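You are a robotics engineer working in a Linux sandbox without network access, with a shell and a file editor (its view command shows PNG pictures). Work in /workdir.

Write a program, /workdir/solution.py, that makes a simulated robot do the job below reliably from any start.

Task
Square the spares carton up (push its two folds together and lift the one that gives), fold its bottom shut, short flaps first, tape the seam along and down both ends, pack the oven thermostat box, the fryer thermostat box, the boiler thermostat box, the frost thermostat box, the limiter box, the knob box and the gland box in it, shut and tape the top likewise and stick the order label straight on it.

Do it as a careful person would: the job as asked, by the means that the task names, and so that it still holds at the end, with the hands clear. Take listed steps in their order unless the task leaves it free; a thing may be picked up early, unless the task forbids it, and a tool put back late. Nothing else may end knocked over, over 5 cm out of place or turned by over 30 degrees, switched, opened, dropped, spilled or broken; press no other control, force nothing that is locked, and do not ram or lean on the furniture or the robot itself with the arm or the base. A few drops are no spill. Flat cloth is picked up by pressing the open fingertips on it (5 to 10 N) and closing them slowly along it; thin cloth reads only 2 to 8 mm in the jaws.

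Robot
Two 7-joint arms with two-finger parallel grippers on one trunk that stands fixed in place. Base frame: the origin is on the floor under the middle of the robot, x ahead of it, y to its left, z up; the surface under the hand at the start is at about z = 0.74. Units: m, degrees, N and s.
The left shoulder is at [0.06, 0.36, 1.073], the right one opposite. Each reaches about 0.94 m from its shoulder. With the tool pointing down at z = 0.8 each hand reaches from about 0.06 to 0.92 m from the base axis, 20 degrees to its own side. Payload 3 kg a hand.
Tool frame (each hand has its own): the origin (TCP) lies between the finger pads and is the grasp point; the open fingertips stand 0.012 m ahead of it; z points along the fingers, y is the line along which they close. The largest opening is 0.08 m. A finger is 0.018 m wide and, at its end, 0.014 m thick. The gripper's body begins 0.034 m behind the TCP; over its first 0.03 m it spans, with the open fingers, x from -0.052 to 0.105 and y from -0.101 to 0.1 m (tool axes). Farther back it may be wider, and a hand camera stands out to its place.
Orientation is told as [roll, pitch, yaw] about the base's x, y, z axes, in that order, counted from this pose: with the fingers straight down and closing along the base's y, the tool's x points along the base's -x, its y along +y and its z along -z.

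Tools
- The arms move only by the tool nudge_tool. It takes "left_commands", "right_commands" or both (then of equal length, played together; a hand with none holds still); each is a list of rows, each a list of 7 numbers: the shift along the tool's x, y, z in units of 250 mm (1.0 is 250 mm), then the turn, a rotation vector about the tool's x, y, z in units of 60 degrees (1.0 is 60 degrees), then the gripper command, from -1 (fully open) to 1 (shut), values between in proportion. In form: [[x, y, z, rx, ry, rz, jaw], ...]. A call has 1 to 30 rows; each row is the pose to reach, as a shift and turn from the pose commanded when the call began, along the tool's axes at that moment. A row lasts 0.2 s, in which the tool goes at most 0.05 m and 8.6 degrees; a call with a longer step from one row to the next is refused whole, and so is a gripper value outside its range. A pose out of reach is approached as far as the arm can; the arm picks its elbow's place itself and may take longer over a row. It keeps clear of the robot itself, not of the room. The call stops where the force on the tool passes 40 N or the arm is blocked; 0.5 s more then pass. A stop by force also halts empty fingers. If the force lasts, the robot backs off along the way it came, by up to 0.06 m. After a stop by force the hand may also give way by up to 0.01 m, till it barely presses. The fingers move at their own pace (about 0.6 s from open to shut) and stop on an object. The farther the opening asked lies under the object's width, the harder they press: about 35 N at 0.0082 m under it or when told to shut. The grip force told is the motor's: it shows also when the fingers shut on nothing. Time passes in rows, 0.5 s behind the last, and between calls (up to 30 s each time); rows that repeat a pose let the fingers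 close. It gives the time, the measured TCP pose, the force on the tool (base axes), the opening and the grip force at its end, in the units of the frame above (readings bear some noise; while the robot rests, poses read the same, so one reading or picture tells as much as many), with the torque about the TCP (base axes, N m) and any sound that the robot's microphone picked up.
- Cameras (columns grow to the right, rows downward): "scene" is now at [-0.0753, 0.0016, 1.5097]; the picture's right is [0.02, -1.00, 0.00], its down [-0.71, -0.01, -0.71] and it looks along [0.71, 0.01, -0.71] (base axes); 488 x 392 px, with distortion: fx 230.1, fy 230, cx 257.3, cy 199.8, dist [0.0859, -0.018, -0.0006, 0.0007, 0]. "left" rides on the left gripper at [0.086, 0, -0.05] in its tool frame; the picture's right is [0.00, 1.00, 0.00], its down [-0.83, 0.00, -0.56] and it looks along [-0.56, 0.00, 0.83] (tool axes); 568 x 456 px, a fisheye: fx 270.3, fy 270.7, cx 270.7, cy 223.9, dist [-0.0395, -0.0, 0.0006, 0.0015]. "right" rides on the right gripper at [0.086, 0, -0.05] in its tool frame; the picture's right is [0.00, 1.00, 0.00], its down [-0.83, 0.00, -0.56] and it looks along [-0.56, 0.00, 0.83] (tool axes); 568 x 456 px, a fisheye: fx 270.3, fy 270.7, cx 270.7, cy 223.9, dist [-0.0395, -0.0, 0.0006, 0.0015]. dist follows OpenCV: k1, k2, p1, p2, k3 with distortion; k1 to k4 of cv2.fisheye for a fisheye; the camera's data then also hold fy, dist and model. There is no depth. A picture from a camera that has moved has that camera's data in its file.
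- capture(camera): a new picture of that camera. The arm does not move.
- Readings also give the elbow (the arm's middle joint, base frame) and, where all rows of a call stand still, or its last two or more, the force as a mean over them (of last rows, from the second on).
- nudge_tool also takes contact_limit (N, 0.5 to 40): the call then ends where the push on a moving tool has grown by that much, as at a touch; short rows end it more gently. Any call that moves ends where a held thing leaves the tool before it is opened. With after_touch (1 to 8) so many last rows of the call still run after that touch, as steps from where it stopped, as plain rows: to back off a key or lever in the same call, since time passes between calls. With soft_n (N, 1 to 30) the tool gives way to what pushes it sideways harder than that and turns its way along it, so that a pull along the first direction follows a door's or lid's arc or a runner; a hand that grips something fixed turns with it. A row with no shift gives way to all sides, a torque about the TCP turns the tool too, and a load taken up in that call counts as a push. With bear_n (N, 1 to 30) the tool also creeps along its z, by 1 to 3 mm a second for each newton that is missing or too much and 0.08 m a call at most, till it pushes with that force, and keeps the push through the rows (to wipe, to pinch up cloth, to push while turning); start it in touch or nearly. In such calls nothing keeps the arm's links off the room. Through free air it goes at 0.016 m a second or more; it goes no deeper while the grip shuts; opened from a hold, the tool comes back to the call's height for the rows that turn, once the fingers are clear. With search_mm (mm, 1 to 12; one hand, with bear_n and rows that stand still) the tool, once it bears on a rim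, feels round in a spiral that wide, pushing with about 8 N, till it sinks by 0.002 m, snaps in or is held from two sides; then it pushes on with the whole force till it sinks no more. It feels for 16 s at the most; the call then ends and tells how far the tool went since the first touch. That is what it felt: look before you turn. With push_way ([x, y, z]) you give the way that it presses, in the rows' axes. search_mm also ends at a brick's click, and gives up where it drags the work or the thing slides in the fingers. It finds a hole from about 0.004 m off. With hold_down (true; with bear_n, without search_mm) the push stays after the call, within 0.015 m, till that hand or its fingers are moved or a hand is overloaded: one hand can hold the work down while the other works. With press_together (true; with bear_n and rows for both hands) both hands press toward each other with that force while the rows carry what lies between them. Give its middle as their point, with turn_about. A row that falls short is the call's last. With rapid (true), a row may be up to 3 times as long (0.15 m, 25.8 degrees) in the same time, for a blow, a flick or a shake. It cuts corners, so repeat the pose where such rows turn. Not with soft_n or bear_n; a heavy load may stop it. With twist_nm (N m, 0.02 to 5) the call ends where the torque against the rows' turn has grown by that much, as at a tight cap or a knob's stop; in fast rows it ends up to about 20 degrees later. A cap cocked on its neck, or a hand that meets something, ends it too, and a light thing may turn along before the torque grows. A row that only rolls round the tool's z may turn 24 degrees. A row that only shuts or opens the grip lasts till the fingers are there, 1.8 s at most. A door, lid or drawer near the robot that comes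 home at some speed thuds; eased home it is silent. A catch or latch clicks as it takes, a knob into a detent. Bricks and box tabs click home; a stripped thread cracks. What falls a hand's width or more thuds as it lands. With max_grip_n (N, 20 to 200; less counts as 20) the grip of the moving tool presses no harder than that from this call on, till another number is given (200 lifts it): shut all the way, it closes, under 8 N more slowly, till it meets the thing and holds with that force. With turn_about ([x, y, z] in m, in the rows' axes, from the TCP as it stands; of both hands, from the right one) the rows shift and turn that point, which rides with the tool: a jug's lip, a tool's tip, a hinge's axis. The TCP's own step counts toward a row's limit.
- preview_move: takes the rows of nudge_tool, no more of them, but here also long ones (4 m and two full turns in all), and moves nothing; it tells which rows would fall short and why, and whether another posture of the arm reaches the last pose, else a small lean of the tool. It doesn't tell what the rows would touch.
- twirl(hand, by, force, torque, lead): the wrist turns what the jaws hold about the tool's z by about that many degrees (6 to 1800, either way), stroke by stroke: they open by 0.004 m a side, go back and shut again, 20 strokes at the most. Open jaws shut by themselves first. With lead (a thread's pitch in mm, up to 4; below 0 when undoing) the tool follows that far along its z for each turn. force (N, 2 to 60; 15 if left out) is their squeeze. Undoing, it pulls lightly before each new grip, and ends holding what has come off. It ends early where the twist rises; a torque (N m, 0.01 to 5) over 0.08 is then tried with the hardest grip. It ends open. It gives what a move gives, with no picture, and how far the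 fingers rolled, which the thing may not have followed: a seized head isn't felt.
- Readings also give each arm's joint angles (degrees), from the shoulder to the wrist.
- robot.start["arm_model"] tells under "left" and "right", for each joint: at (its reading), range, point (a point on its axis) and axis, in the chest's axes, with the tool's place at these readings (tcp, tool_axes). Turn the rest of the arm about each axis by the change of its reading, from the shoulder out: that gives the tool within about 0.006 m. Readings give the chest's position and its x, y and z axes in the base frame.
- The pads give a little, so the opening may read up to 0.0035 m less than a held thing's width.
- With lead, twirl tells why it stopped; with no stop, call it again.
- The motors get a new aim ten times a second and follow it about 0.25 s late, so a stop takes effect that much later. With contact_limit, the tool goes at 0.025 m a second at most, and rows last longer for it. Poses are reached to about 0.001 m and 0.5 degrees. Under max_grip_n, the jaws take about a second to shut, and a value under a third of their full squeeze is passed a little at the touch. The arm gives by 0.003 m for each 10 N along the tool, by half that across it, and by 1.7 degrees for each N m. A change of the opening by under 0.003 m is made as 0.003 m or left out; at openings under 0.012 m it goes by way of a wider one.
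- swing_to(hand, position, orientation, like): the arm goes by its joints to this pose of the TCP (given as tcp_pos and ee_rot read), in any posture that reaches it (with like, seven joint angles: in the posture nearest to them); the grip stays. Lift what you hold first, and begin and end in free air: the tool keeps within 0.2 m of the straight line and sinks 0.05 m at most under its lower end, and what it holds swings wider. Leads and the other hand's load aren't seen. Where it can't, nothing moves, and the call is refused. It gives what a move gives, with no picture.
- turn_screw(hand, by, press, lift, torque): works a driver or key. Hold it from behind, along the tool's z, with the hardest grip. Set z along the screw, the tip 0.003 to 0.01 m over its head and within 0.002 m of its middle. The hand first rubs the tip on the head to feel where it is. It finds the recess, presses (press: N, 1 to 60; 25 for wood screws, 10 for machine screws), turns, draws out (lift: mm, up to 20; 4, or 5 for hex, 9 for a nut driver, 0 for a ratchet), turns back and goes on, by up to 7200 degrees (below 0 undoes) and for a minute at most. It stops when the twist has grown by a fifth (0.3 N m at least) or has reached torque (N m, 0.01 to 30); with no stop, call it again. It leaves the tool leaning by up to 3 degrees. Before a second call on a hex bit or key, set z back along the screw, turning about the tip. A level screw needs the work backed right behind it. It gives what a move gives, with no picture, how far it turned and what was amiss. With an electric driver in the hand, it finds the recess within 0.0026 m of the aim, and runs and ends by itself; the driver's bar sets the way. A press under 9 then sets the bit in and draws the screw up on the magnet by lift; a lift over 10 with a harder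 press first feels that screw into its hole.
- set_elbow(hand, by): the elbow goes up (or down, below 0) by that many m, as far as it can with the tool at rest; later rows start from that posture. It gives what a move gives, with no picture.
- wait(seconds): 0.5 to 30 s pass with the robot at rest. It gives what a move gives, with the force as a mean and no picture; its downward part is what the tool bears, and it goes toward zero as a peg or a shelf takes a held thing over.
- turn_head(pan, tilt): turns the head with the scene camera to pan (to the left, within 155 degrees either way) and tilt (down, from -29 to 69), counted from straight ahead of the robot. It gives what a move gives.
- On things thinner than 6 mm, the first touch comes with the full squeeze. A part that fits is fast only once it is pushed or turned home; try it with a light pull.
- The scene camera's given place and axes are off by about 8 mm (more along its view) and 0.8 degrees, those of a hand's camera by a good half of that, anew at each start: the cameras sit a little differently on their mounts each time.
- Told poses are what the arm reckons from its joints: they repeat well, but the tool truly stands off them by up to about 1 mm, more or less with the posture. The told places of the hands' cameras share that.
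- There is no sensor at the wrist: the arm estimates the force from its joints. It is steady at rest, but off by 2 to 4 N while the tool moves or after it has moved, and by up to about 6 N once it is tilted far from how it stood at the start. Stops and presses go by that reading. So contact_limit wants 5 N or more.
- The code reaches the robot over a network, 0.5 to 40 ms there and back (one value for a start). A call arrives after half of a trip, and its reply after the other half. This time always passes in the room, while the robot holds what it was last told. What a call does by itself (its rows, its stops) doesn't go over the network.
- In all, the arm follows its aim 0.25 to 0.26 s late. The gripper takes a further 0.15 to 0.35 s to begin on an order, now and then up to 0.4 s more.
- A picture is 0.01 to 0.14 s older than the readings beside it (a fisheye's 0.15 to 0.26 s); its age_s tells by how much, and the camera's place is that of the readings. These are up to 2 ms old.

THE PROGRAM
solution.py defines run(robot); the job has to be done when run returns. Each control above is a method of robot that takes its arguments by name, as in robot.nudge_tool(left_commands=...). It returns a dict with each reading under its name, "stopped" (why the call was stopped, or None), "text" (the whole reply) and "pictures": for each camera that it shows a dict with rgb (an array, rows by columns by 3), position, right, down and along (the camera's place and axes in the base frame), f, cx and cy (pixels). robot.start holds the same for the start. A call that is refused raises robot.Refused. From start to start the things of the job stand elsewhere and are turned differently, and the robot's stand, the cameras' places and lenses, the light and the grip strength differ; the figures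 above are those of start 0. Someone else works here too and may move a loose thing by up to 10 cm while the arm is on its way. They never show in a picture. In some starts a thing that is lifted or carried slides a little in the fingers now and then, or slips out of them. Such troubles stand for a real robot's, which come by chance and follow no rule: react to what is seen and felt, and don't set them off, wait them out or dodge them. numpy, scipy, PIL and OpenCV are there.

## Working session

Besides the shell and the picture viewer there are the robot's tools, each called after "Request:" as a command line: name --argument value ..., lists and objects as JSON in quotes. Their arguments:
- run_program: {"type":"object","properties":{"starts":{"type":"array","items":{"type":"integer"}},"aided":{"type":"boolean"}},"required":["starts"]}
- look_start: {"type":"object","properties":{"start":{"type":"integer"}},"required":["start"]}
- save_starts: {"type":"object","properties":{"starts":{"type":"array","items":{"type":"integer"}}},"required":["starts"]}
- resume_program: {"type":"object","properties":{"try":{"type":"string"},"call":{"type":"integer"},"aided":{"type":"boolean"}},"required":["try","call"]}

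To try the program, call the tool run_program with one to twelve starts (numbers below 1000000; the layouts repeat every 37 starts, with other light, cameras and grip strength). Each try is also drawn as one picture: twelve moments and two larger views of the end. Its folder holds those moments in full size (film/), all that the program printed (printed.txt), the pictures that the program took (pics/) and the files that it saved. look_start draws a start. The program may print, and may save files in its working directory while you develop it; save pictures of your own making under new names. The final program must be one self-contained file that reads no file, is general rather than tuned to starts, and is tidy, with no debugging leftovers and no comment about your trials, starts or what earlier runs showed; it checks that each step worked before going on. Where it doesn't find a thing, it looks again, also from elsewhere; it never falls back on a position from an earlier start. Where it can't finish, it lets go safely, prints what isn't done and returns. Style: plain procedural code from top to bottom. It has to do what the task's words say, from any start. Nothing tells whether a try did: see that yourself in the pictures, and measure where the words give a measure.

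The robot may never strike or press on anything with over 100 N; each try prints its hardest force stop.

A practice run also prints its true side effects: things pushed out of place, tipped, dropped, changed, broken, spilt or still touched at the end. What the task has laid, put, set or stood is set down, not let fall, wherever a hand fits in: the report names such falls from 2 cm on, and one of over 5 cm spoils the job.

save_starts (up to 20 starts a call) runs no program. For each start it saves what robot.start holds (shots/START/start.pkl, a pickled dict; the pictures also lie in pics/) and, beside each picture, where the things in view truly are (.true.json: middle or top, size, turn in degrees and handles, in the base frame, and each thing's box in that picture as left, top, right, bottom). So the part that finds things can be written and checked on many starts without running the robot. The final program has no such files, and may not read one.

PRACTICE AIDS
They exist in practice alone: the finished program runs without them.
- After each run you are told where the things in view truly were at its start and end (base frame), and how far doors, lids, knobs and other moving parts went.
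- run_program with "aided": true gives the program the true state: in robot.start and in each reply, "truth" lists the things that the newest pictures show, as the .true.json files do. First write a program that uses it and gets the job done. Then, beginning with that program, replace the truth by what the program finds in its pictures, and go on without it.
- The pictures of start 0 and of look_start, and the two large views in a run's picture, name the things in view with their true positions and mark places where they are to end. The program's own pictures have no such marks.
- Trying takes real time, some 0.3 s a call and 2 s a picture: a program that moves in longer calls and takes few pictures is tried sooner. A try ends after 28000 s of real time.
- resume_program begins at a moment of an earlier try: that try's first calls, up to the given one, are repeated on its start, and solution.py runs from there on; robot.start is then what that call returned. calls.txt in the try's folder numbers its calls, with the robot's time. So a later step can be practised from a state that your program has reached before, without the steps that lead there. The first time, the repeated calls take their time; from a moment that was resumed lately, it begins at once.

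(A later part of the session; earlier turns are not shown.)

View /workdir/view/a.png

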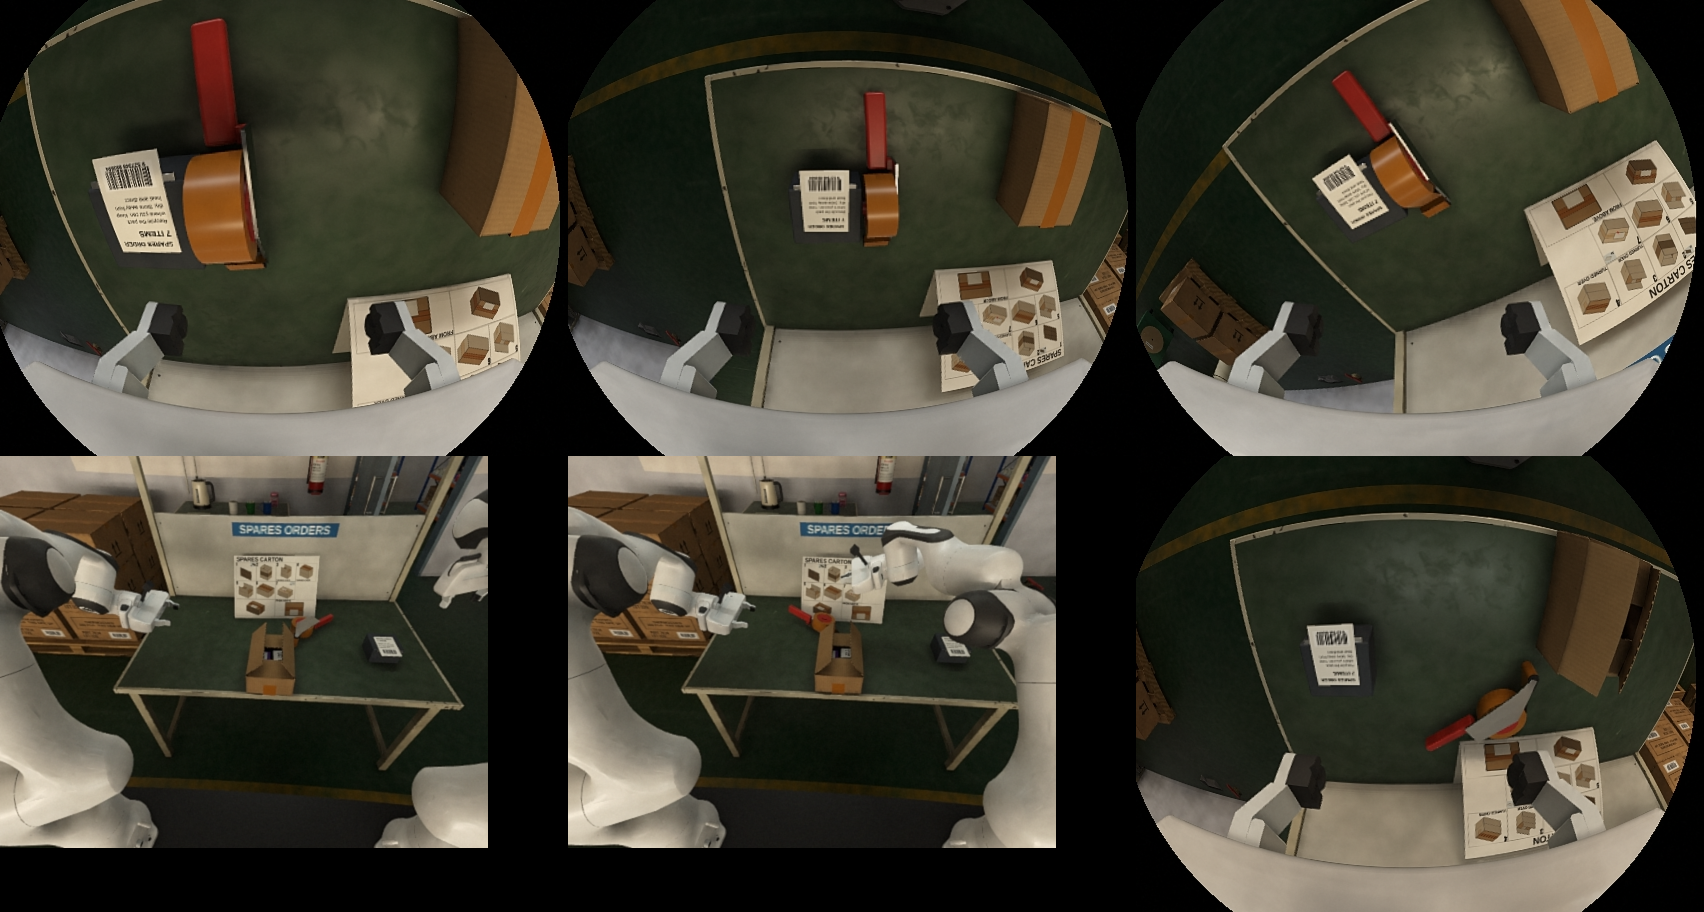

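```bash
cd /workdir/dev; for s in 24 27; do grep -B24 "whole False" ../runs/107_start$s/log.txt | grep -E "^   \[-1[34]|whole" | grep -v "\-142" | cut -c1-80; done; grep -B14 "whole True" ../runs/107_start31/log.txt | grep -E "^   \[-1[34]|whole" | cut -c1-80
```

```text
   [-138.   -6.] [96.  0.] 0.0221 [0.9 0.3 0.5]  | 34 9 17 159 159 79 -94
   [-138.  -35.] [96.  0.] 0.0221 [0.4 0.9 0.2]  | 33 15 16 157 157 83 -97
   [-138.  -49.] [96.  0.] 0.0221 [0.7 0.4 0.1]  | 33 18 16 156 157 85 -98
   [-138.  -51.] [62.  0.] 0.0221 [ 0.3 -0.7  0.5]  | 31 -4 18 152 150 54 -48
   [-138.  -52.] [48.  0.] 0.0221 [ 0.4 -0.5  0.2]  | 30 -6 16 147 138 46 -24
   [-138.  -52.] [44.  0.] 0.0221 [ 0.4 -0.3  0.8] snap, rip | 30 -5 16 146 134 
   [-138.  -53.] [40.  0.] 0.0221 [ 0.7 -0.1  0.1] snap | 30 -5 15 144 130 44 -1
   whole False
   [-138.   -6.] [96.  0.] 0.022 [1.6 1.3 0.2]  | 20 26 15 162 142 93 -105
   [-138.  -35.] [96.  0.] 0.022 [ 1.4  1.1 -0.3]  | 20 33 13 159 140 95 -108
   [-138.  -49.] [96.  0.] 0.022 [ 1.5  1.4 -0.2]  | 21 36 12 157 139 96 -109
   [-138.  -51.] [62.  0.] 0.022 [ 0.8  1.3 -0.7]  | 16 5 21 161 142 69 -56
   [-138.  -52.] [48.  0.] 0.022 [ 0.9  0.4 -0.5]  | 15 0 20 157 134 60 -33
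   [-138.  -52.] [44.  0.] 0.022 [ 0.6  0.8 -0.3]  | 15 0 20 155 130 59 -26
   [-138.  -53.] [40.  0.] 0.022 [0.3 0.8 0.1]  | 14 0 19 153 127 57 -19
   [-138.  -53.] [37.  0.] 0.022 [ 1.1  1.  -0.3] snap | 14 0 19 152 124 56 -14
   whole False
   [-138.   -6.] [96.  0.] 0.022 [ 0.4  0.1 -0.5]  | 7 28 24 161 137 89 -108
   [-136.   -6.] [96.  0.] 0.022 [ 1.5  0.8 -0.1]  | 7 28 24 161 137 89 -108
   [-136.  -35.] [96.  0.] 0.022 [ 1.4  1.2 -0.6]  | 7 35 22 158 134 90 -112
   [-136.  -49.] [96.  0.] 0.022 [ 1.2  1.2 -0.1]  | 7 38 21 156 133 91 -113
   [-137.  -51.] [62.  0.] 0.022 [ 0.8  0.6 -0.2]  | 1 6 34 161 140 68 -57
   [-137.  -52.] [48.  0.] 0.022 [ 0.8  0.8 -0.1] snap, rip | 0 0 34 157 131 61 
   [-137.  -52.] [44.  0.] 0.022 [ 1.   0.9 -0.4]  | 0 0 33 155 128 60 -26
   [-137.  -53.] [40.  0.] 0.022 [ 0.9  0.7 -0.2] snap | 0 0 33 153 125 58 -19
   whole False
   [-142.    1.] [96.  0.] 0.022 [ 0.5 -0.  -0.4]  | 10 -1 30 170 148 83 -89
   [-142.   -6.] [96.  0.] 0.022 [ 1.1 -0.1  0. ]  | 10 2 29 169 148 84 -91
   [-138.   -6.] [96.  0.] 0.022 [ 2.1  0.  -0.2] rip | 10 2 29 169 146 84 -92
   [-138.  -35.] [96.  0.] 0.022 [2.4 0.3 0.1] rip | 9 11 27 167 143 86 -98
   [-138.  -49.] [96.  0.] 0.022 [2.3 0.  0.2] rip | 9 16 26 165 142 87 -101
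   [-138.  -51.] [62.  0.] 0.022 [ 1.3  0.5 -0.3]  | 12 -15 28 164 139 62 -39
   [-138.  -52.] [48.  0.] 0.022 [ 0.7  0.1 -0.4]  | 11 -16 25 158 128 56 -16
   [-138.  -52.] [44.  0.] 0.022 [ 0.3  0.2 -0.3]  | 11 -16 24 156 124 55 -10
   [-138.  -53.] [40.  0.] 0.022 [ 0.9 -0.2  0.5] snap | 11 -15 23 154 120 55 -4
   whole True
   [-138.   -6.] [96.  0.] 0.022 [1.2 1.  0.9]  | -1 30 29 161 134 87 -111
   [-136.   -6.] [96.  0.] 0.022 [1.3 0.9 1. ]  | -1 30 29 161 134 87 -111
   [-134.   -6.] [96.  0.] 0.022 [0.6 1.1 1.9]  | -1 30 29 160 134 87 -111
   [-133.   -6.] [96.  0.] 0.022 [1.  0.7 1.2]  | -1 30 29 160 134 86 -110
   [-132.   -6.] [96.  0.] 0.022 [2.5 0.9 1.5] rip | -1 30 29 160 133 87 -111
   [-132.  -35.] [96.  0.] 0.022 [2.8 0.8 1.3] rip | 1 37 25 157 131 88 -114
   [-132.  -49.] [96.  0.] 0.022 [2.7 0.8 1.9] rip | 2 40 24 155 130 88 -116
   [-132.  -51.] [62.  0.] 0.022 [1.4 1.3 1. ]  | -6 7 40 160 137 67 -57
   [-132.  -52.] [48.  0.] 0.022 [1.7 0.7 0.9] snap, rip, snap, rip | -7 1 40 15
   [-132.  -52.] [44.  0.] 0.022 [1.6 0.5 1.1]  | -7 0 40 155 128 60 -26
   [-132.  -53.] [40.  0.] 0.022 [2.  0.6 0.8] snap, rip, snap | -7 0 39 153 124
   whole True
```

```bash
cd /workdir/dev; ls; wc -l core.py vision.py see.py job.py pack.py gun.py label.py steps.py; cat gun.py
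```

```text
aid.py
c1.py
cam.py
core.py
corners.pkl
cs.py
cs2.py
cs3.py
data.py
gl.py
gun.py
job.py
label.py
lg.sh
lv.py
m.py
main.py
mk.sh
mont.py
offl.py
old
p2.py
p3.py
pack.py
pr.sh
see.py
sm.sh
steps.py
sub.py
t1.py
t2.py
t_b2.py
t_box.py
t_fl.py
t_flat.py
t_gun.py
t_j.py
t_r.py
t_st.py
t_t.py
tp.py
vision.py
vt.py
x.py
  266 core.py
  174 vision.py
  200 see.py
  247 job.py
  232 pack.py
  159 gun.py
   91 label.py
  156 steps.py
 1525 total


# ---------------------------------------------------------------- the tape gun

ROLLER, ROLLER_R = A(-0.182, -0.035, 0), 0.0125  # the roller's middle, from the grip, and its radius
BRACE = rot(Y, -19)  # with the hand tilted so, the handle's tail rests under the wrist and the gun cannot tip
TAIL = 0.052  # how far the roller goes down each end of the carton


def pried():
    """By how many degrees the gun's handle has levered the jaws apart."""
    return max(0, (opening('right') - 0.022) / 0.00033)


def holds_gun():
    return S.armed and 0.017 < opening('right') < 0.034


def gun_grip(z):
    return at(S.gun[0], z), upright(S.gun[1]) @ BRACE


def find_gun():
    place, yaw = S.gun
    S.gun = find_on_right('tape gun', gun_in, look_down('right', place + 0.04 * way(yaw), yaw, 0.97))
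    return S.gun


def slide_gun(to, heading):
    """Shift the gun along the table by the top of its handle."""
    place, yaw = S.gun
    over('right', place, upright(yaw), 0.05, height=0.95)
    go(right=(at(place, 0.82), upright(yaw)), step=0.03)
    go(right=(at(place, 0.787), upright(yaw)), step=0.01, hold=1, options={'contact_limit': 12})
    grip('right', 0, max_grip_n=200)
    need(0.015 < opening('right') < 0.026, 'the tape gun was not in the jaws')
    go(right=(at(to, 0.787), upright(heading)), step=0.006, turn=3, hold=1)
    grip('right', 0.06)
    shift('right', 0.04 * Z)
    S.gun = to, heading


def take_gun():
    """Pick the gun up, after sliding it aside if the palm would meet the label feeder."""
    place, yaw = find_gun()
    S.home = S.home or S.gun
    feeder, leftward = Block(S.label[0] + 0.026 * way(S.label[1]), S.label[1], (0.118, 0.12, 0.076)), way(yaw + 90)
    p, R = gun_grip(0.769)
    aside = next((d for d in np.arange(0, 0.06, 0.01) if clearance(hand_points(0.06) @ R.T + p + d * leftward, [feeder]) > 0.006), 0.06)
    print('   aside', aside)  #DEV
    if aside:
        slide_gun(place + aside * leftward, yaw)
    else:
        over('right', place, upright(yaw), 0.06, height=0.95)
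    go(right=gun_grip(0.815))
    go(right=gun_grip(0.769), step=0.012, hold=1, options={'contact_limit': 12})
    grip('right', 0, 4, max_grip_n=200)
    S.armed = 0.017 < opening('right') < 0.026
    need(S.armed, 'the tape gun was not in the jaws')
    snap('gun gripped', 'scene'); print('   force', S.reply['right_finger_force'])  #DEV
    go(right=gun_grip(0.95), step=0.02)
    need(holds_gun(), 'the tape gun slipped out')


def put_gun_back():
    """Lay the gun down where it was picked up, and slide it to where it belongs."""
    p, R = S.aim['right']
    high = max(p[2], S.top + 0.25)
    go(right=[(at(p, high), R), (A(np.clip(p[0], 0.52, 0.7), min(p[1], S.centre[1] - 0.2), high), R)])
    settle('right')
    go(right=[gun_grip(1.02), gun_grip(0.85)])
    go(right=gun_grip(0.79), step=0.012)
    snap('gun back', 'scene')  #DEV
    p, R = gun_grip(0.7695)
    with suppress(Trouble):
        go(right=(p - 0.002 * way(S.gun[1]), R), step=0.005, hold=1)
    grip('right', 0.06)
    S.armed = False
    shift('right', 0.06 * Z)
    place, yaw = find_gun()
    if np.linalg.norm(place - S.home[0]) > 0.015 or abs(yaw - S.home[1]) > 10:
        slide_gun(*S.home)
    S.home = None


def tape():
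    """Run the gun up the far end, along the seam and down the near end, and cut the tape there. Tells if the strip stayed whole."""
    centre, top, along = S.centre, S.top, way(near(S.yaw, 0, 180))
    end, leftward, roller = LONG + CARD, np.cross(Z, along), ROLLER.copy()
    wall, now = end + ROLLER_R, A(end + 0.03, 0.03, 3, 0)

    def gun(x, z, slope, sag):
        R = rot(leftward, -slope) @ np.column_stack([Z, along, leftward])
        return at(centre + x * along, top + z) - R @ roller, R @ BRACE @ rot(Z, -sag)

    def roll(*keys, step=0.005, sag=0.0):
        rows, S.heard = [], ''
        for key in np.column_stack([keys, np.full(len(keys), sag)]):
            count = max(np.linalg.norm(key[:2] - now[:2]) / step, abs(key[2:] - now[2:]).sum() / 5, 1)
            rows.extend(np.linspace(now, key, int(np.ceil(count)) + 1)[1:])
            now[:] = key
        play({'right': [gun(*row) for row in rows + rows[-1:]]})
        print('  ', np.round(now[:2] * 1000), np.round(now[2:]), opening('right'), np.round(1000 * lag('right'), 1), S.heard[7:], '|', *np.round(S.reply['right_joint angles']).astype(int))  #DEV
        return S.heard

    p, R = gun(*now)
    go(right=[(at(S.aim['right'][0], 1.12), S.aim['right'][1]), (p - 0.16 * leftward + 0.03 * Z, R), (p, R)])
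    settle('right')
    roll((end + 0.03, -TAIL, 3), step=0.02)
    go(left=(at(centre + 0.08 * along + 0.3 * leftward, top + 0.13), leaning(-leftward, 88)), hold=1)
    slide = slide_in_jaws(look('left'))
    need(abs(slide) < 0.012, 'the tape gun has slid in the jaws')
    roller[0] += slide * (abs(slide) > 0.003)
    hold_shut()
    for press in (0.02, 0.026, 0.032):
        roll((end + 0.03, now[1], 3), (end + 0.03, -TAIL, 3), step=0.02)
        if 'rip' in roll((wall - press, -TAIL, 3), step=0.003) + roll((wall - press, -0.008, 3)):
            break
    else:
        raise Trouble('the tape did not stick')
    sounds = roll((wall - press, 0.0145, 3), (end - 0.012, 0.007, 10))
    for _ in range(3):
        slack = 0.005 + lag('right')[2]
        if abs(slack) > 0.0015:
            roller[0] += slack
            sounds += roll((now[0] - 0.002, 0.007, 10))
    sounds += roll((end - 0.07, 0.007, 10))

    R = leaning(-leftward, 58)
    stand = touching(at(centre - 0.035 * along + 0.056 * leftward, top), R, -0.009)[0]
    shift('left', 0.04 * Z, step=0.01)
    go(left=[(at(centre - 0.115 * along + 0.17 * leftward, top + 0.1), S.aim['left'][1]), (stand + 0.05 * Z, R)], jaws={'left': 0.08})
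    go(left=(stand - 0.013 * Z, R), step=0.008, hold=1)
    sounds += roll((0.008 - end, 0.007, 10), step=0.012)
    whole = 'rip' in S.heard

    sounds += roll((-end - 0.005, 0.0155, 10), (-end - 0.018, 0.0135, 10), (-end - 0.018, 0.0095, 50), (-end - 0.018, 0.001, 96), step=0.01)
    sag = pried()
    roll((-end - 0.018, -0.0065, 96), step=0.004, sag=sag)
    free = lag('right')
    for touch in np.arange(-0.001, 0.02, 0.0015) - wall:
        sounds += roll((touch, -0.0065, 96), step=0.004, sag=sag)
        if (lag('right') - free) @ along > 0.0006:
            break
    sounds += roll((touch, -0.035, 96), sag=sag)
    whole &= 'rip' in S.heard and 'snap' not in sounds
    sounds = roll((touch, 0.003 - TAIL, 96), sag=sag)
    sag = pried()
    sounds += roll((touch - 0.001, 0.001 - TAIL, 62), sag=sag)
    for slope, deeper in ((48, 0), (44, 0), (40, 0), (37, 0), (35, 0.002), (33, 0.005), (33, 0.009)):
        sounds += roll((touch - 0.001 + deeper, now[1] - 0.0006, slope), sag=sag)
        if slope <= 40 and sounds.rfind('snap') > sounds.rfind('rip'):
            break
    need('snap' in sounds or not whole, 'the tape was not cut')
    roll((-end - 0.06, now[1], slope), step=0.008, sag=sag)
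    roll((-end - 0.045, 0.03, 8), step=0.02)
    shift('left', 0.05 * Z, step=0.01)
    st('taped', 'bt'[S.top < 0.9]); print('   whole', whole)  #DEV
    return whole
```

```bash
cd /workdir/dev; cat core.py; cat steps.py
```

```text
from collections import namedtuple
from contextlib import suppress
from itertools import islice, product
from types import SimpleNamespace

import cv2
import numpy as np
from scipy.ndimage import correlate1d
from scipy.optimize import least_squares
from scipy.spatial.transform import Rotation as Rot

X, Y, Z = np.eye(3)
DOWN = np.diag([-1.0, 1.0, -1.0])  # tool axes with the fingers down, closing along y
SIDE = {'left': 1, 'right': -1}
TABLE, ABOVE = 0.74, 1.0  # heights of the table and for carrying

LONG, WIDE, CARD, FLAP = 0.120, 0.085, 0.004, 0.085  # the carton: half its inside length and width, thickness, length of a flap
BOTTOM_UP, TOP_UP = 0.929, 0.845  # height of its shut upper face, either way up
LABEL_Z = 0.815  # height of the label on its feeder
BOXES = {'oven thermostat': ('red', 0.052, 0.074, 0.040), 'fryer thermostat': ('yellow', 0.052, 0.074, 0.040),
         'boiler thermostat': ('blue', 0.052, 0.074, 0.040), 'frost thermostat': ('green', 0.052, 0.074, 0.040),
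         'limiter': ('orange', 0.046, 0.060, 0.036), 'knob': ('white', 0.048, 0.050, 0.042), 'gland': ('purple', 0.046, 0.060, 0.030)}
Block = namedtuple('Block', 'centre yaw size')  # stands on the table; size[0] lies along yaw


class Trouble(Exception):
    """A step did not work."""


class S:
    """What the robot last told and was last told, and where the things of the job were last seen."""
    robot = reply = None
    aim, jaw, mounts, heard = {}, {}, {}, ''
    corner = flat = spot = centre = yaw = top = gun = home = label = None
    boxes, piles, armed = {}, [], False


# ---------------------------------------------------------------- geometry

def A(*v):
    return np.array(v, float)


def unit(v):
    return np.asarray(v, float) / np.linalg.norm(v)


def sin(deg):
    return np.sin(np.radians(deg))


def cos(deg):
    return np.cos(np.radians(deg))


def way(azimuth):
    return A(cos(azimuth), sin(azimuth), 0)


def azimuth(v):
    return np.degrees(np.arctan2(v[1], v[0]))


def near(angle, ref, period=360):
    """The equivalent of angle that lies nearest to ref."""
    return ref + (angle - ref + period / 2) % period - period / 2


def rot(axis, deg):
    return Rot.from_rotvec(unit(axis) * np.radians(deg)).as_matrix()


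def at(p, z):
    return A(p[0], p[1], z)


def upright(yaw):
    """Tool axes with the fingers straight down; the camera looks toward this azimuth."""
    return rot(Z, yaw) @ DOWN


def leaning(inward, lean):
    """Tool axes with the fingers lean degrees from straight down toward inward, camera on top."""
    z, x = inward * sin(lean) - Z * cos(lean), inward * cos(lean) + Z * sin(lean)
    return np.column_stack([x, np.cross(z, x), z])


def touching(point, R, across=0.009, along=0.0):
    """The pose that puts an edge or corner of the fingertips on point."""
    return point - R @ A(across, along, 0.012), R


def split(hand, R):
    """Tilt (a rotation vector) and twist (degrees, within the wrist's range) of a hand."""
    axis = np.cross(-Z, R[:, 2])
    size = np.linalg.norm(axis)
    tilt = axis / size * np.arctan2(size, -R[2, 2]) if size > 1e-9 else np.zeros(3)
    twist = azimuth((Rot.from_rotvec(-tilt).as_matrix() @ R @ DOWN)[:, 0])
    return tilt, near(twist, -SIDE[hand] * (55 if R[2, 2] < -0.52 else 20))


# ---------------------------------------------------------------- arms

def pose(hand):
    turn = Rot.from_euler('xyz', S.reply[hand + '_ee_rot'], degrees=True).as_matrix()
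    return A(*S.reply[hand + '_tcp_pos']), turn @ DOWN


def lag(hand):
    """How far the tool is held back from where it was sent."""
    return S.aim[hand][0] - pose(hand)[0]


def opening(hand):
    return S.reply[hand + '_opening']


def begin(robot):
    S.robot, S.reply = robot, robot.start
    for hand in SIDE:
        S.aim[hand], S.jaw[hand] = pose(hand), opening(hand)
    S.mounts, S.boxes, S.piles, S.top, S.home, S.armed = {}, {}, [0] * 4, None, None, False


def play(paths, jaws=None, **options):
    """Run a list of poses (and an opening, or a list of them) per hand."""
    count = len(next(iter(paths.values())))
    widths = {hand: np.broadcast_to((jaws or {}).get(hand, S.jaw[hand]), count) for hand in paths}
    wide = any(Rot.from_matrix(S.aim[hand][1].T @ R).magnitude() > 2.6 for hand in paths for _, R in paths[hand])
    size = 20 if wide else 30
    for first in range(0, count, size):
        part, rows = slice(first, first + size), {}
        for hand, path in paths.items():
            p0, R0 = S.aim[hand]
            rows[hand + '_commands'] = [
                [*(R0.T @ (p - p0) / 0.25).tolist(), *(Rot.from_matrix(R0.T @ R).as_rotvec(degrees=True) / 60).tolist(),
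                 float(np.clip(1 - width / 0.04, -1, 1))] for (p, R), width in zip(path[part], widths[hand][part])]
            S.jaw[hand] = widths[hand][part][-1]
        S.reply = S.robot.nudge_tool(**rows, **options)
        lines = S.reply['text'].split('\n')
        S.heard += ''.join(line for line in lines if line.startswith('heard'))
        halt = S.reply['stopped'] or ('a pose is out of reach' if 'hand out of reach' in S.reply['text'] else None)
        for hand, path in paths.items():
            S.aim[hand] = pose(hand) if halt else path[part][-1]
        need(not halt, halt)


def go(step=0.04, turn=8, jaws=None, hold=0, options=None, **targets):
    """Move one or both hands through a pose or a list of poses, by step m and turn degrees a row."""
    targets = {hand: t if isinstance(t, list) else [t] for hand, t in targets.items()}
    paths = {hand: [S.aim[hand]] for hand in targets}
    for leg in zip(*targets.values()):
        legs, rows = {}, 1
        for hand, (p1, R1) in zip(targets, leg):
            p0, R0 = paths[hand][-1]
            (t0, w0), (t1, w1) = split(hand, R0), split(hand, R1)
            legs[hand] = np.r_[p0, t0, w0], np.r_[p1, t1, w1]
            rows = max(rows, np.linalg.norm(p1 - p0) / step, (np.degrees(np.linalg.norm(t1 - t0)) + abs(w1 - w0)) / turn)
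        for hand, (a, b) in legs.items():
            for v in np.linspace(a, b, int(np.ceil(rows - 1e-6)) + 1)[1:]:
                paths[hand].append((v[:3], Rot.from_rotvec(v[3:6]).as_matrix() @ upright(v[6])))
    play({hand: path[1:] + path[-1:] * hold for hand, path in paths.items()}, jaws, **(options or {}))


def both(poses, jaw=None, **how):
    """Move both hands through poses(hand)."""
    go(left=poses('left'), right=poses('right'), jaws=None if jaw is None else dict.fromkeys(SIDE, jaw), **how)


def shifted(hand, by):
    return S.aim[hand][0] + by, S.aim[hand][1]


def shift(hand, by, **how):
    go(**{hand: shifted(hand, by)}, **how)


def grip(hand, width, rows=3, **options):
    play({hand: [S.aim[hand]] * rows}, {hand: width}, **options)


def need(fact, otherwise):
    if not fact:
        raise Trouble(otherwise)


def reach(hand, joints):
    """The tool's pose at these joint angles."""
    model = S.robot.start['arm_model'][hand]
    turns = Rot.from_rotvec(np.radians(joints - A(*model['at']))[:, None] * np.array(model['axis'])).as_matrix()
    R, p = np.eye(3), np.zeros(3)
    for turn, point in zip(turns, np.array(model['point'])):
        R, p = R @ turn, p + R @ (point - turn @ point)
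    return R @ model['tcp'] + p + S.robot.start['chest position'], R @ np.array(model['tool_axes']).T


def posture(hand, p, R, swivel=0):
    """Joint angles for a pose with the elbow up and clear of the joints' ends, or None."""
    low, high = np.array(S.robot.start['arm_model'][hand]['range']).T
    side, (tilt, twist) = SIDE[hand], split(hand, R)
    bearing = -side * azimuth(p - A(0.06, side * 0.36, 0))
    guess = A(bearing, 25, 0, 110, -side * np.degrees(tilt[0]), 55, bearing + side * twist)

    def error(q):
        p1, R1 = reach(hand, q)
        cramped = np.maximum(0, 20 - np.minimum(q - low, high - q))
        return np.r_[1000 * (p - p1), 300 * Rot.from_matrix(R @ R1.T).as_rotvec(), 0.01 * (q[2] - swivel), 0.03 * cramped]

    found = least_squares(error, np.clip(guess, low + 4, high - 4), bounds=(low + 3, high - 3), max_nfev=40)
    return found.x if np.linalg.norm(found.fun[:6]) < 1 else None


def settle(hand, swivel=0):
    """Bring the arm back to its usual posture and onto its aim if it has wandered, or swing the elbow out by swivel degrees."""
    (p, R), now = S.aim[hand], A(*S.reply[hand + '_joint angles'])
    joints = posture(hand, p, R, swivel)
    wandered = joints is not None and np.abs(joints - now).max() > (10 if swivel else 35)
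    if wandered or (S.jaw[hand] > 0 and np.linalg.norm(lag(hand)) > 0.0015):
        print('   settle', hand, wandered and (np.round(now), np.round(joints)), mm(lag(hand)))  #DEV
        S.reply = S.robot.swing_to(hand=hand, position=p.tolist(), like=(joints if wandered else now).tolist(),
                                   orientation=Rot.from_matrix(R @ DOWN).as_euler('xyz', degrees=True).tolist())
        S.aim[hand] = pose(hand) if S.reply['stopped'] else (p, R)


def elbows_up(*hands):
    """Leaning a hand swings its elbow out until forearm and hand line up; this brings it back with the tool at rest."""
    for hand in hands or SIDE:
        if abs(S.reply[hand + '_joint angles'][2]) > 25:
            S.reply = S.robot.set_elbow(hand=hand, by=0.3)
            print('   elbow', hand, S.reply['stopped'], qq(), mm(lag(hand)))  #DEV


def over(hand, p, R, width=None, swivel=0, height=ABOVE):
    """Rise, cross over to above p or as near as the arm reaches, and turn the hand on the way."""
    here, turned = S.aim[hand]
    shoulder = A(0.06, 0.36 * SIDE[hand], 0)

    def drawn_in(q):
        arm = at(q, 0) - shoulder
        return at(shoulder + arm * min(1, 0.74 / np.linalg.norm(arm)), height)

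    go(**{hand: [(at(here, max(here[2], 0.88)), turned), (drawn_in(here), turned), (drawn_in(p), R)]}, jaws={hand: width} if width else None)
    settle(hand, swivel)


def park():
    both(lambda hand: [(at(S.aim[hand][0], 1.1), S.aim[hand][1]), (A(0.42, 0.48 * SIDE[hand], 1.1), DOWN)], jaw=0.08)
    for hand in SIDE:
        settle(hand)


def inward(hand, line=Y):
    """The direction along line that leads from this hand's side to the middle."""
    return -SIDE[hand] * line * np.sign(line[1])


def stand_back(aside=0.0):
    """Both hands rise and go to the sides of the working spot, looking at it."""
    def path(hand):
        p, R = S.aim[hand]
        rest, high = at(S.spot + aside, 1.0) - 0.33 * inward(hand), max(p[2], 1.0)
        return [(at(p, high), R), (at(rest, high), leaning(inward(hand), 78)), (rest, leaning(inward(hand), 78))]

    both(path, jaw=0.08, hold=1)
    for hand in SIDE:
        settle(hand)


# ---------------------------------------------------------------- the job, step by step

def find_flat_carton():
    park()
    flat = flat_carton_in(look('scene'))
    for hand in SIDE:
        if flat is None:
            flat = flat_carton_in(look_down(hand, A(0.6, 0.08 * SIDE[hand], 0)))
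            park()
    need(flat is not None, 'the flat carton is not to be seen')
    return flat


def look_over():
    """Find everything, true the cameras up on the flat carton and choose the working spot."""
    flat = find_flat_carton()
    views = look('scene')
    for hand, side in SIDE.items():
        for x, y, turn, height in ((-0.05, 0.05, 0, 1.05), (0.03, 0.1, -90, 0.95), (0.04, 0.03, -180, 1.05), (-0.02, 0.27, 0, 1.12)):
            views += look_down(hand, at(flat, 0) + A(x, side * y, 0), side * turn, height)
        park()
    S.flat = adjust_cameras(views, flat)
    chk_flat()  #DEV
    S.corner = table_corner(views)
    print('   corner', mm(S.corner))  #DEV
    S.gun, S.label = find_on_right('tape gun', gun_in, views[-1:]), find_on_right('label', label_in, views[-1:])
    S.spot = A(0.635, max(-0.01, S.gun[0][1] + 0.31), 0)


def square_carton():
    if S.top is None:
        seen = find_flat_carton()
        if np.linalg.norm(seen[:2] - S.flat[:2]) > 0.004 or abs(seen[2] - S.flat[2]) > 1.5:
            S.flat = fit(look_down('left', at(seen, 0) - 0.05 * X, 0, 1.05), flat_carton, seen, A(0.02, 0.02, 5)).values
            chk_flat()  #DEV
        find_boxes(list(BOXES))
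        clear_away()
        park()
        square_up()
        S.centre, S.yaw, S.top = S.spot, 90, BOTTOM_UP
    _, seen = find_carton(skew=15)
    need(abs(seen[3]) < 25 and abs(near(S.yaw, 90, 180) - 90) < 20, 'the carton is not square')


def fold_flaps():
    """Short flaps first; each long flap is then creased over them, and keeps them down."""
    if S.top == BOTTOM_UP and not short_flaps_down(find_carton(skew=15)[0]):
        crease_shorts()
    for _ in range(6):
        views, seen = bring_to(90)
        down = short_flaps_down(views)
        angles = [long_flap_angle(views, seen, far) for far in (False, True)]
        chk_flaps(angles)  #DEV
        if min(angles) > 30 and down:
            return
        need(down or max(angles) < 25, 'a short flap is not under the long ones')
        crease_long(angles[0] > 30, 70 if down else 40 if S.top == BOTTOM_UP else 0)
    raise Trouble('the flaps do not stay folded')


def tape_seam():
    """A strip that broke or does not cover the seam is taped over."""
    if holds_gun():
        put_gun_back()
    for again in (False, True):
        bring_to(0)
        attempt(take_gun)
        try:
            whole = tape()
        finally:
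            if holds_gun():
                put_gun_back()
        if (whole or again) and seam_is_taped(find_carton()[0]):
            return
    raise Trouble('the seam is not covered')


def turn_over():
    if S.top == BOTTOM_UP:
        bring_to(0)
        flip()
    bring_to(0)
    splay()
    views, seen = bring_to(90)
    print('   splayed', [round(long_flap_angle(views, seen, far)) for far in (False, True)])  #DEV
    need(all(long_flap_angle(views, seen, far) < 10 for far in (False, True)), 'a long flap hangs over the opening')


def pack_boxes():
    """The four thermostats go on the floor in two rows, the small boxes on top of them."""
    bring_to(90)
    find_boxes(list(S.boxes))
    for name in [name for name in BOXES if name in S.boxes]:
        pack(name)


def put_label_on():
    label = label_on_carton()
    if not label:
        bring_to(0)
        take_label()
        attempt(lay_label)
        let_label_go()
        label = label_on_carton()
    need(label, 'the label is not on the carton')
    press_label(*label)
    label = label_on_carton()
    park()
    need(label, 'the label did not stay on the carton')
    print(f'The label lies {abs(near(label[1] - S.yaw, 0, 180)):.1f} degrees off the seam.')


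def withdraw():
    """Set down what the hands hold, except for the tape gun, and take them away from whatever they touch."""
    S.armed = holds_gun()
    for hand in SIDE:
        with suppress(Trouble):
            if S.jaw[hand] == 0 and opening(hand) > 0.01 and not (hand == 'right' and S.armed):
                lower(hand, S.aim[hand][0][2] - TABLE)
                grip(hand, 0.08, max_grip_n=200)
            shift(hand, -0.03 * S.aim[hand][1][:, 2], step=0.01)
            go(**{hand: (at(S.aim[hand][0], max(S.aim[hand][0][2], ABOVE)), S.aim[hand][1])}, step=0.02)
        with suppress(S.robot.Refused):
            settle(hand)


def attempt(step, tries=3):
    """Run a step; when it fails, withdraw and begin it again."""
    for left in reversed(range(tries)):
        try:
            return step()
        except (Trouble, S.robot.Refused) as trouble:
            print(f'{step.__name__}: {trouble}')
            dev_trouble(trouble)  #DEV
            withdraw()
            need(left, str(trouble))


STEPS = (('find the things', look_over), ('square the carton up', square_carton), ('fold the bottom shut', fold_flaps),
         ('tape the bottom', tape_seam), ('turn the carton over', turn_over), ('pack the boxes', pack_boxes),
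         ('fold the top shut', fold_flaps), ('tape the top', tape_seam), ('stick the label on', put_label_on))


def run(robot):
    begin(robot)
    for index, (_, step) in enumerate(STEPS):
        if not dev_stage(index): continue  #DEV
        try:
            attempt(step)
        except Trouble:
            print('Not done: ' + '; '.join(what for what, _ in STEPS[index:]) + '.')
            return
    if UNTIL > 8: finale()  #DEV
    print('The carton is packed, taped and labelled.')
```

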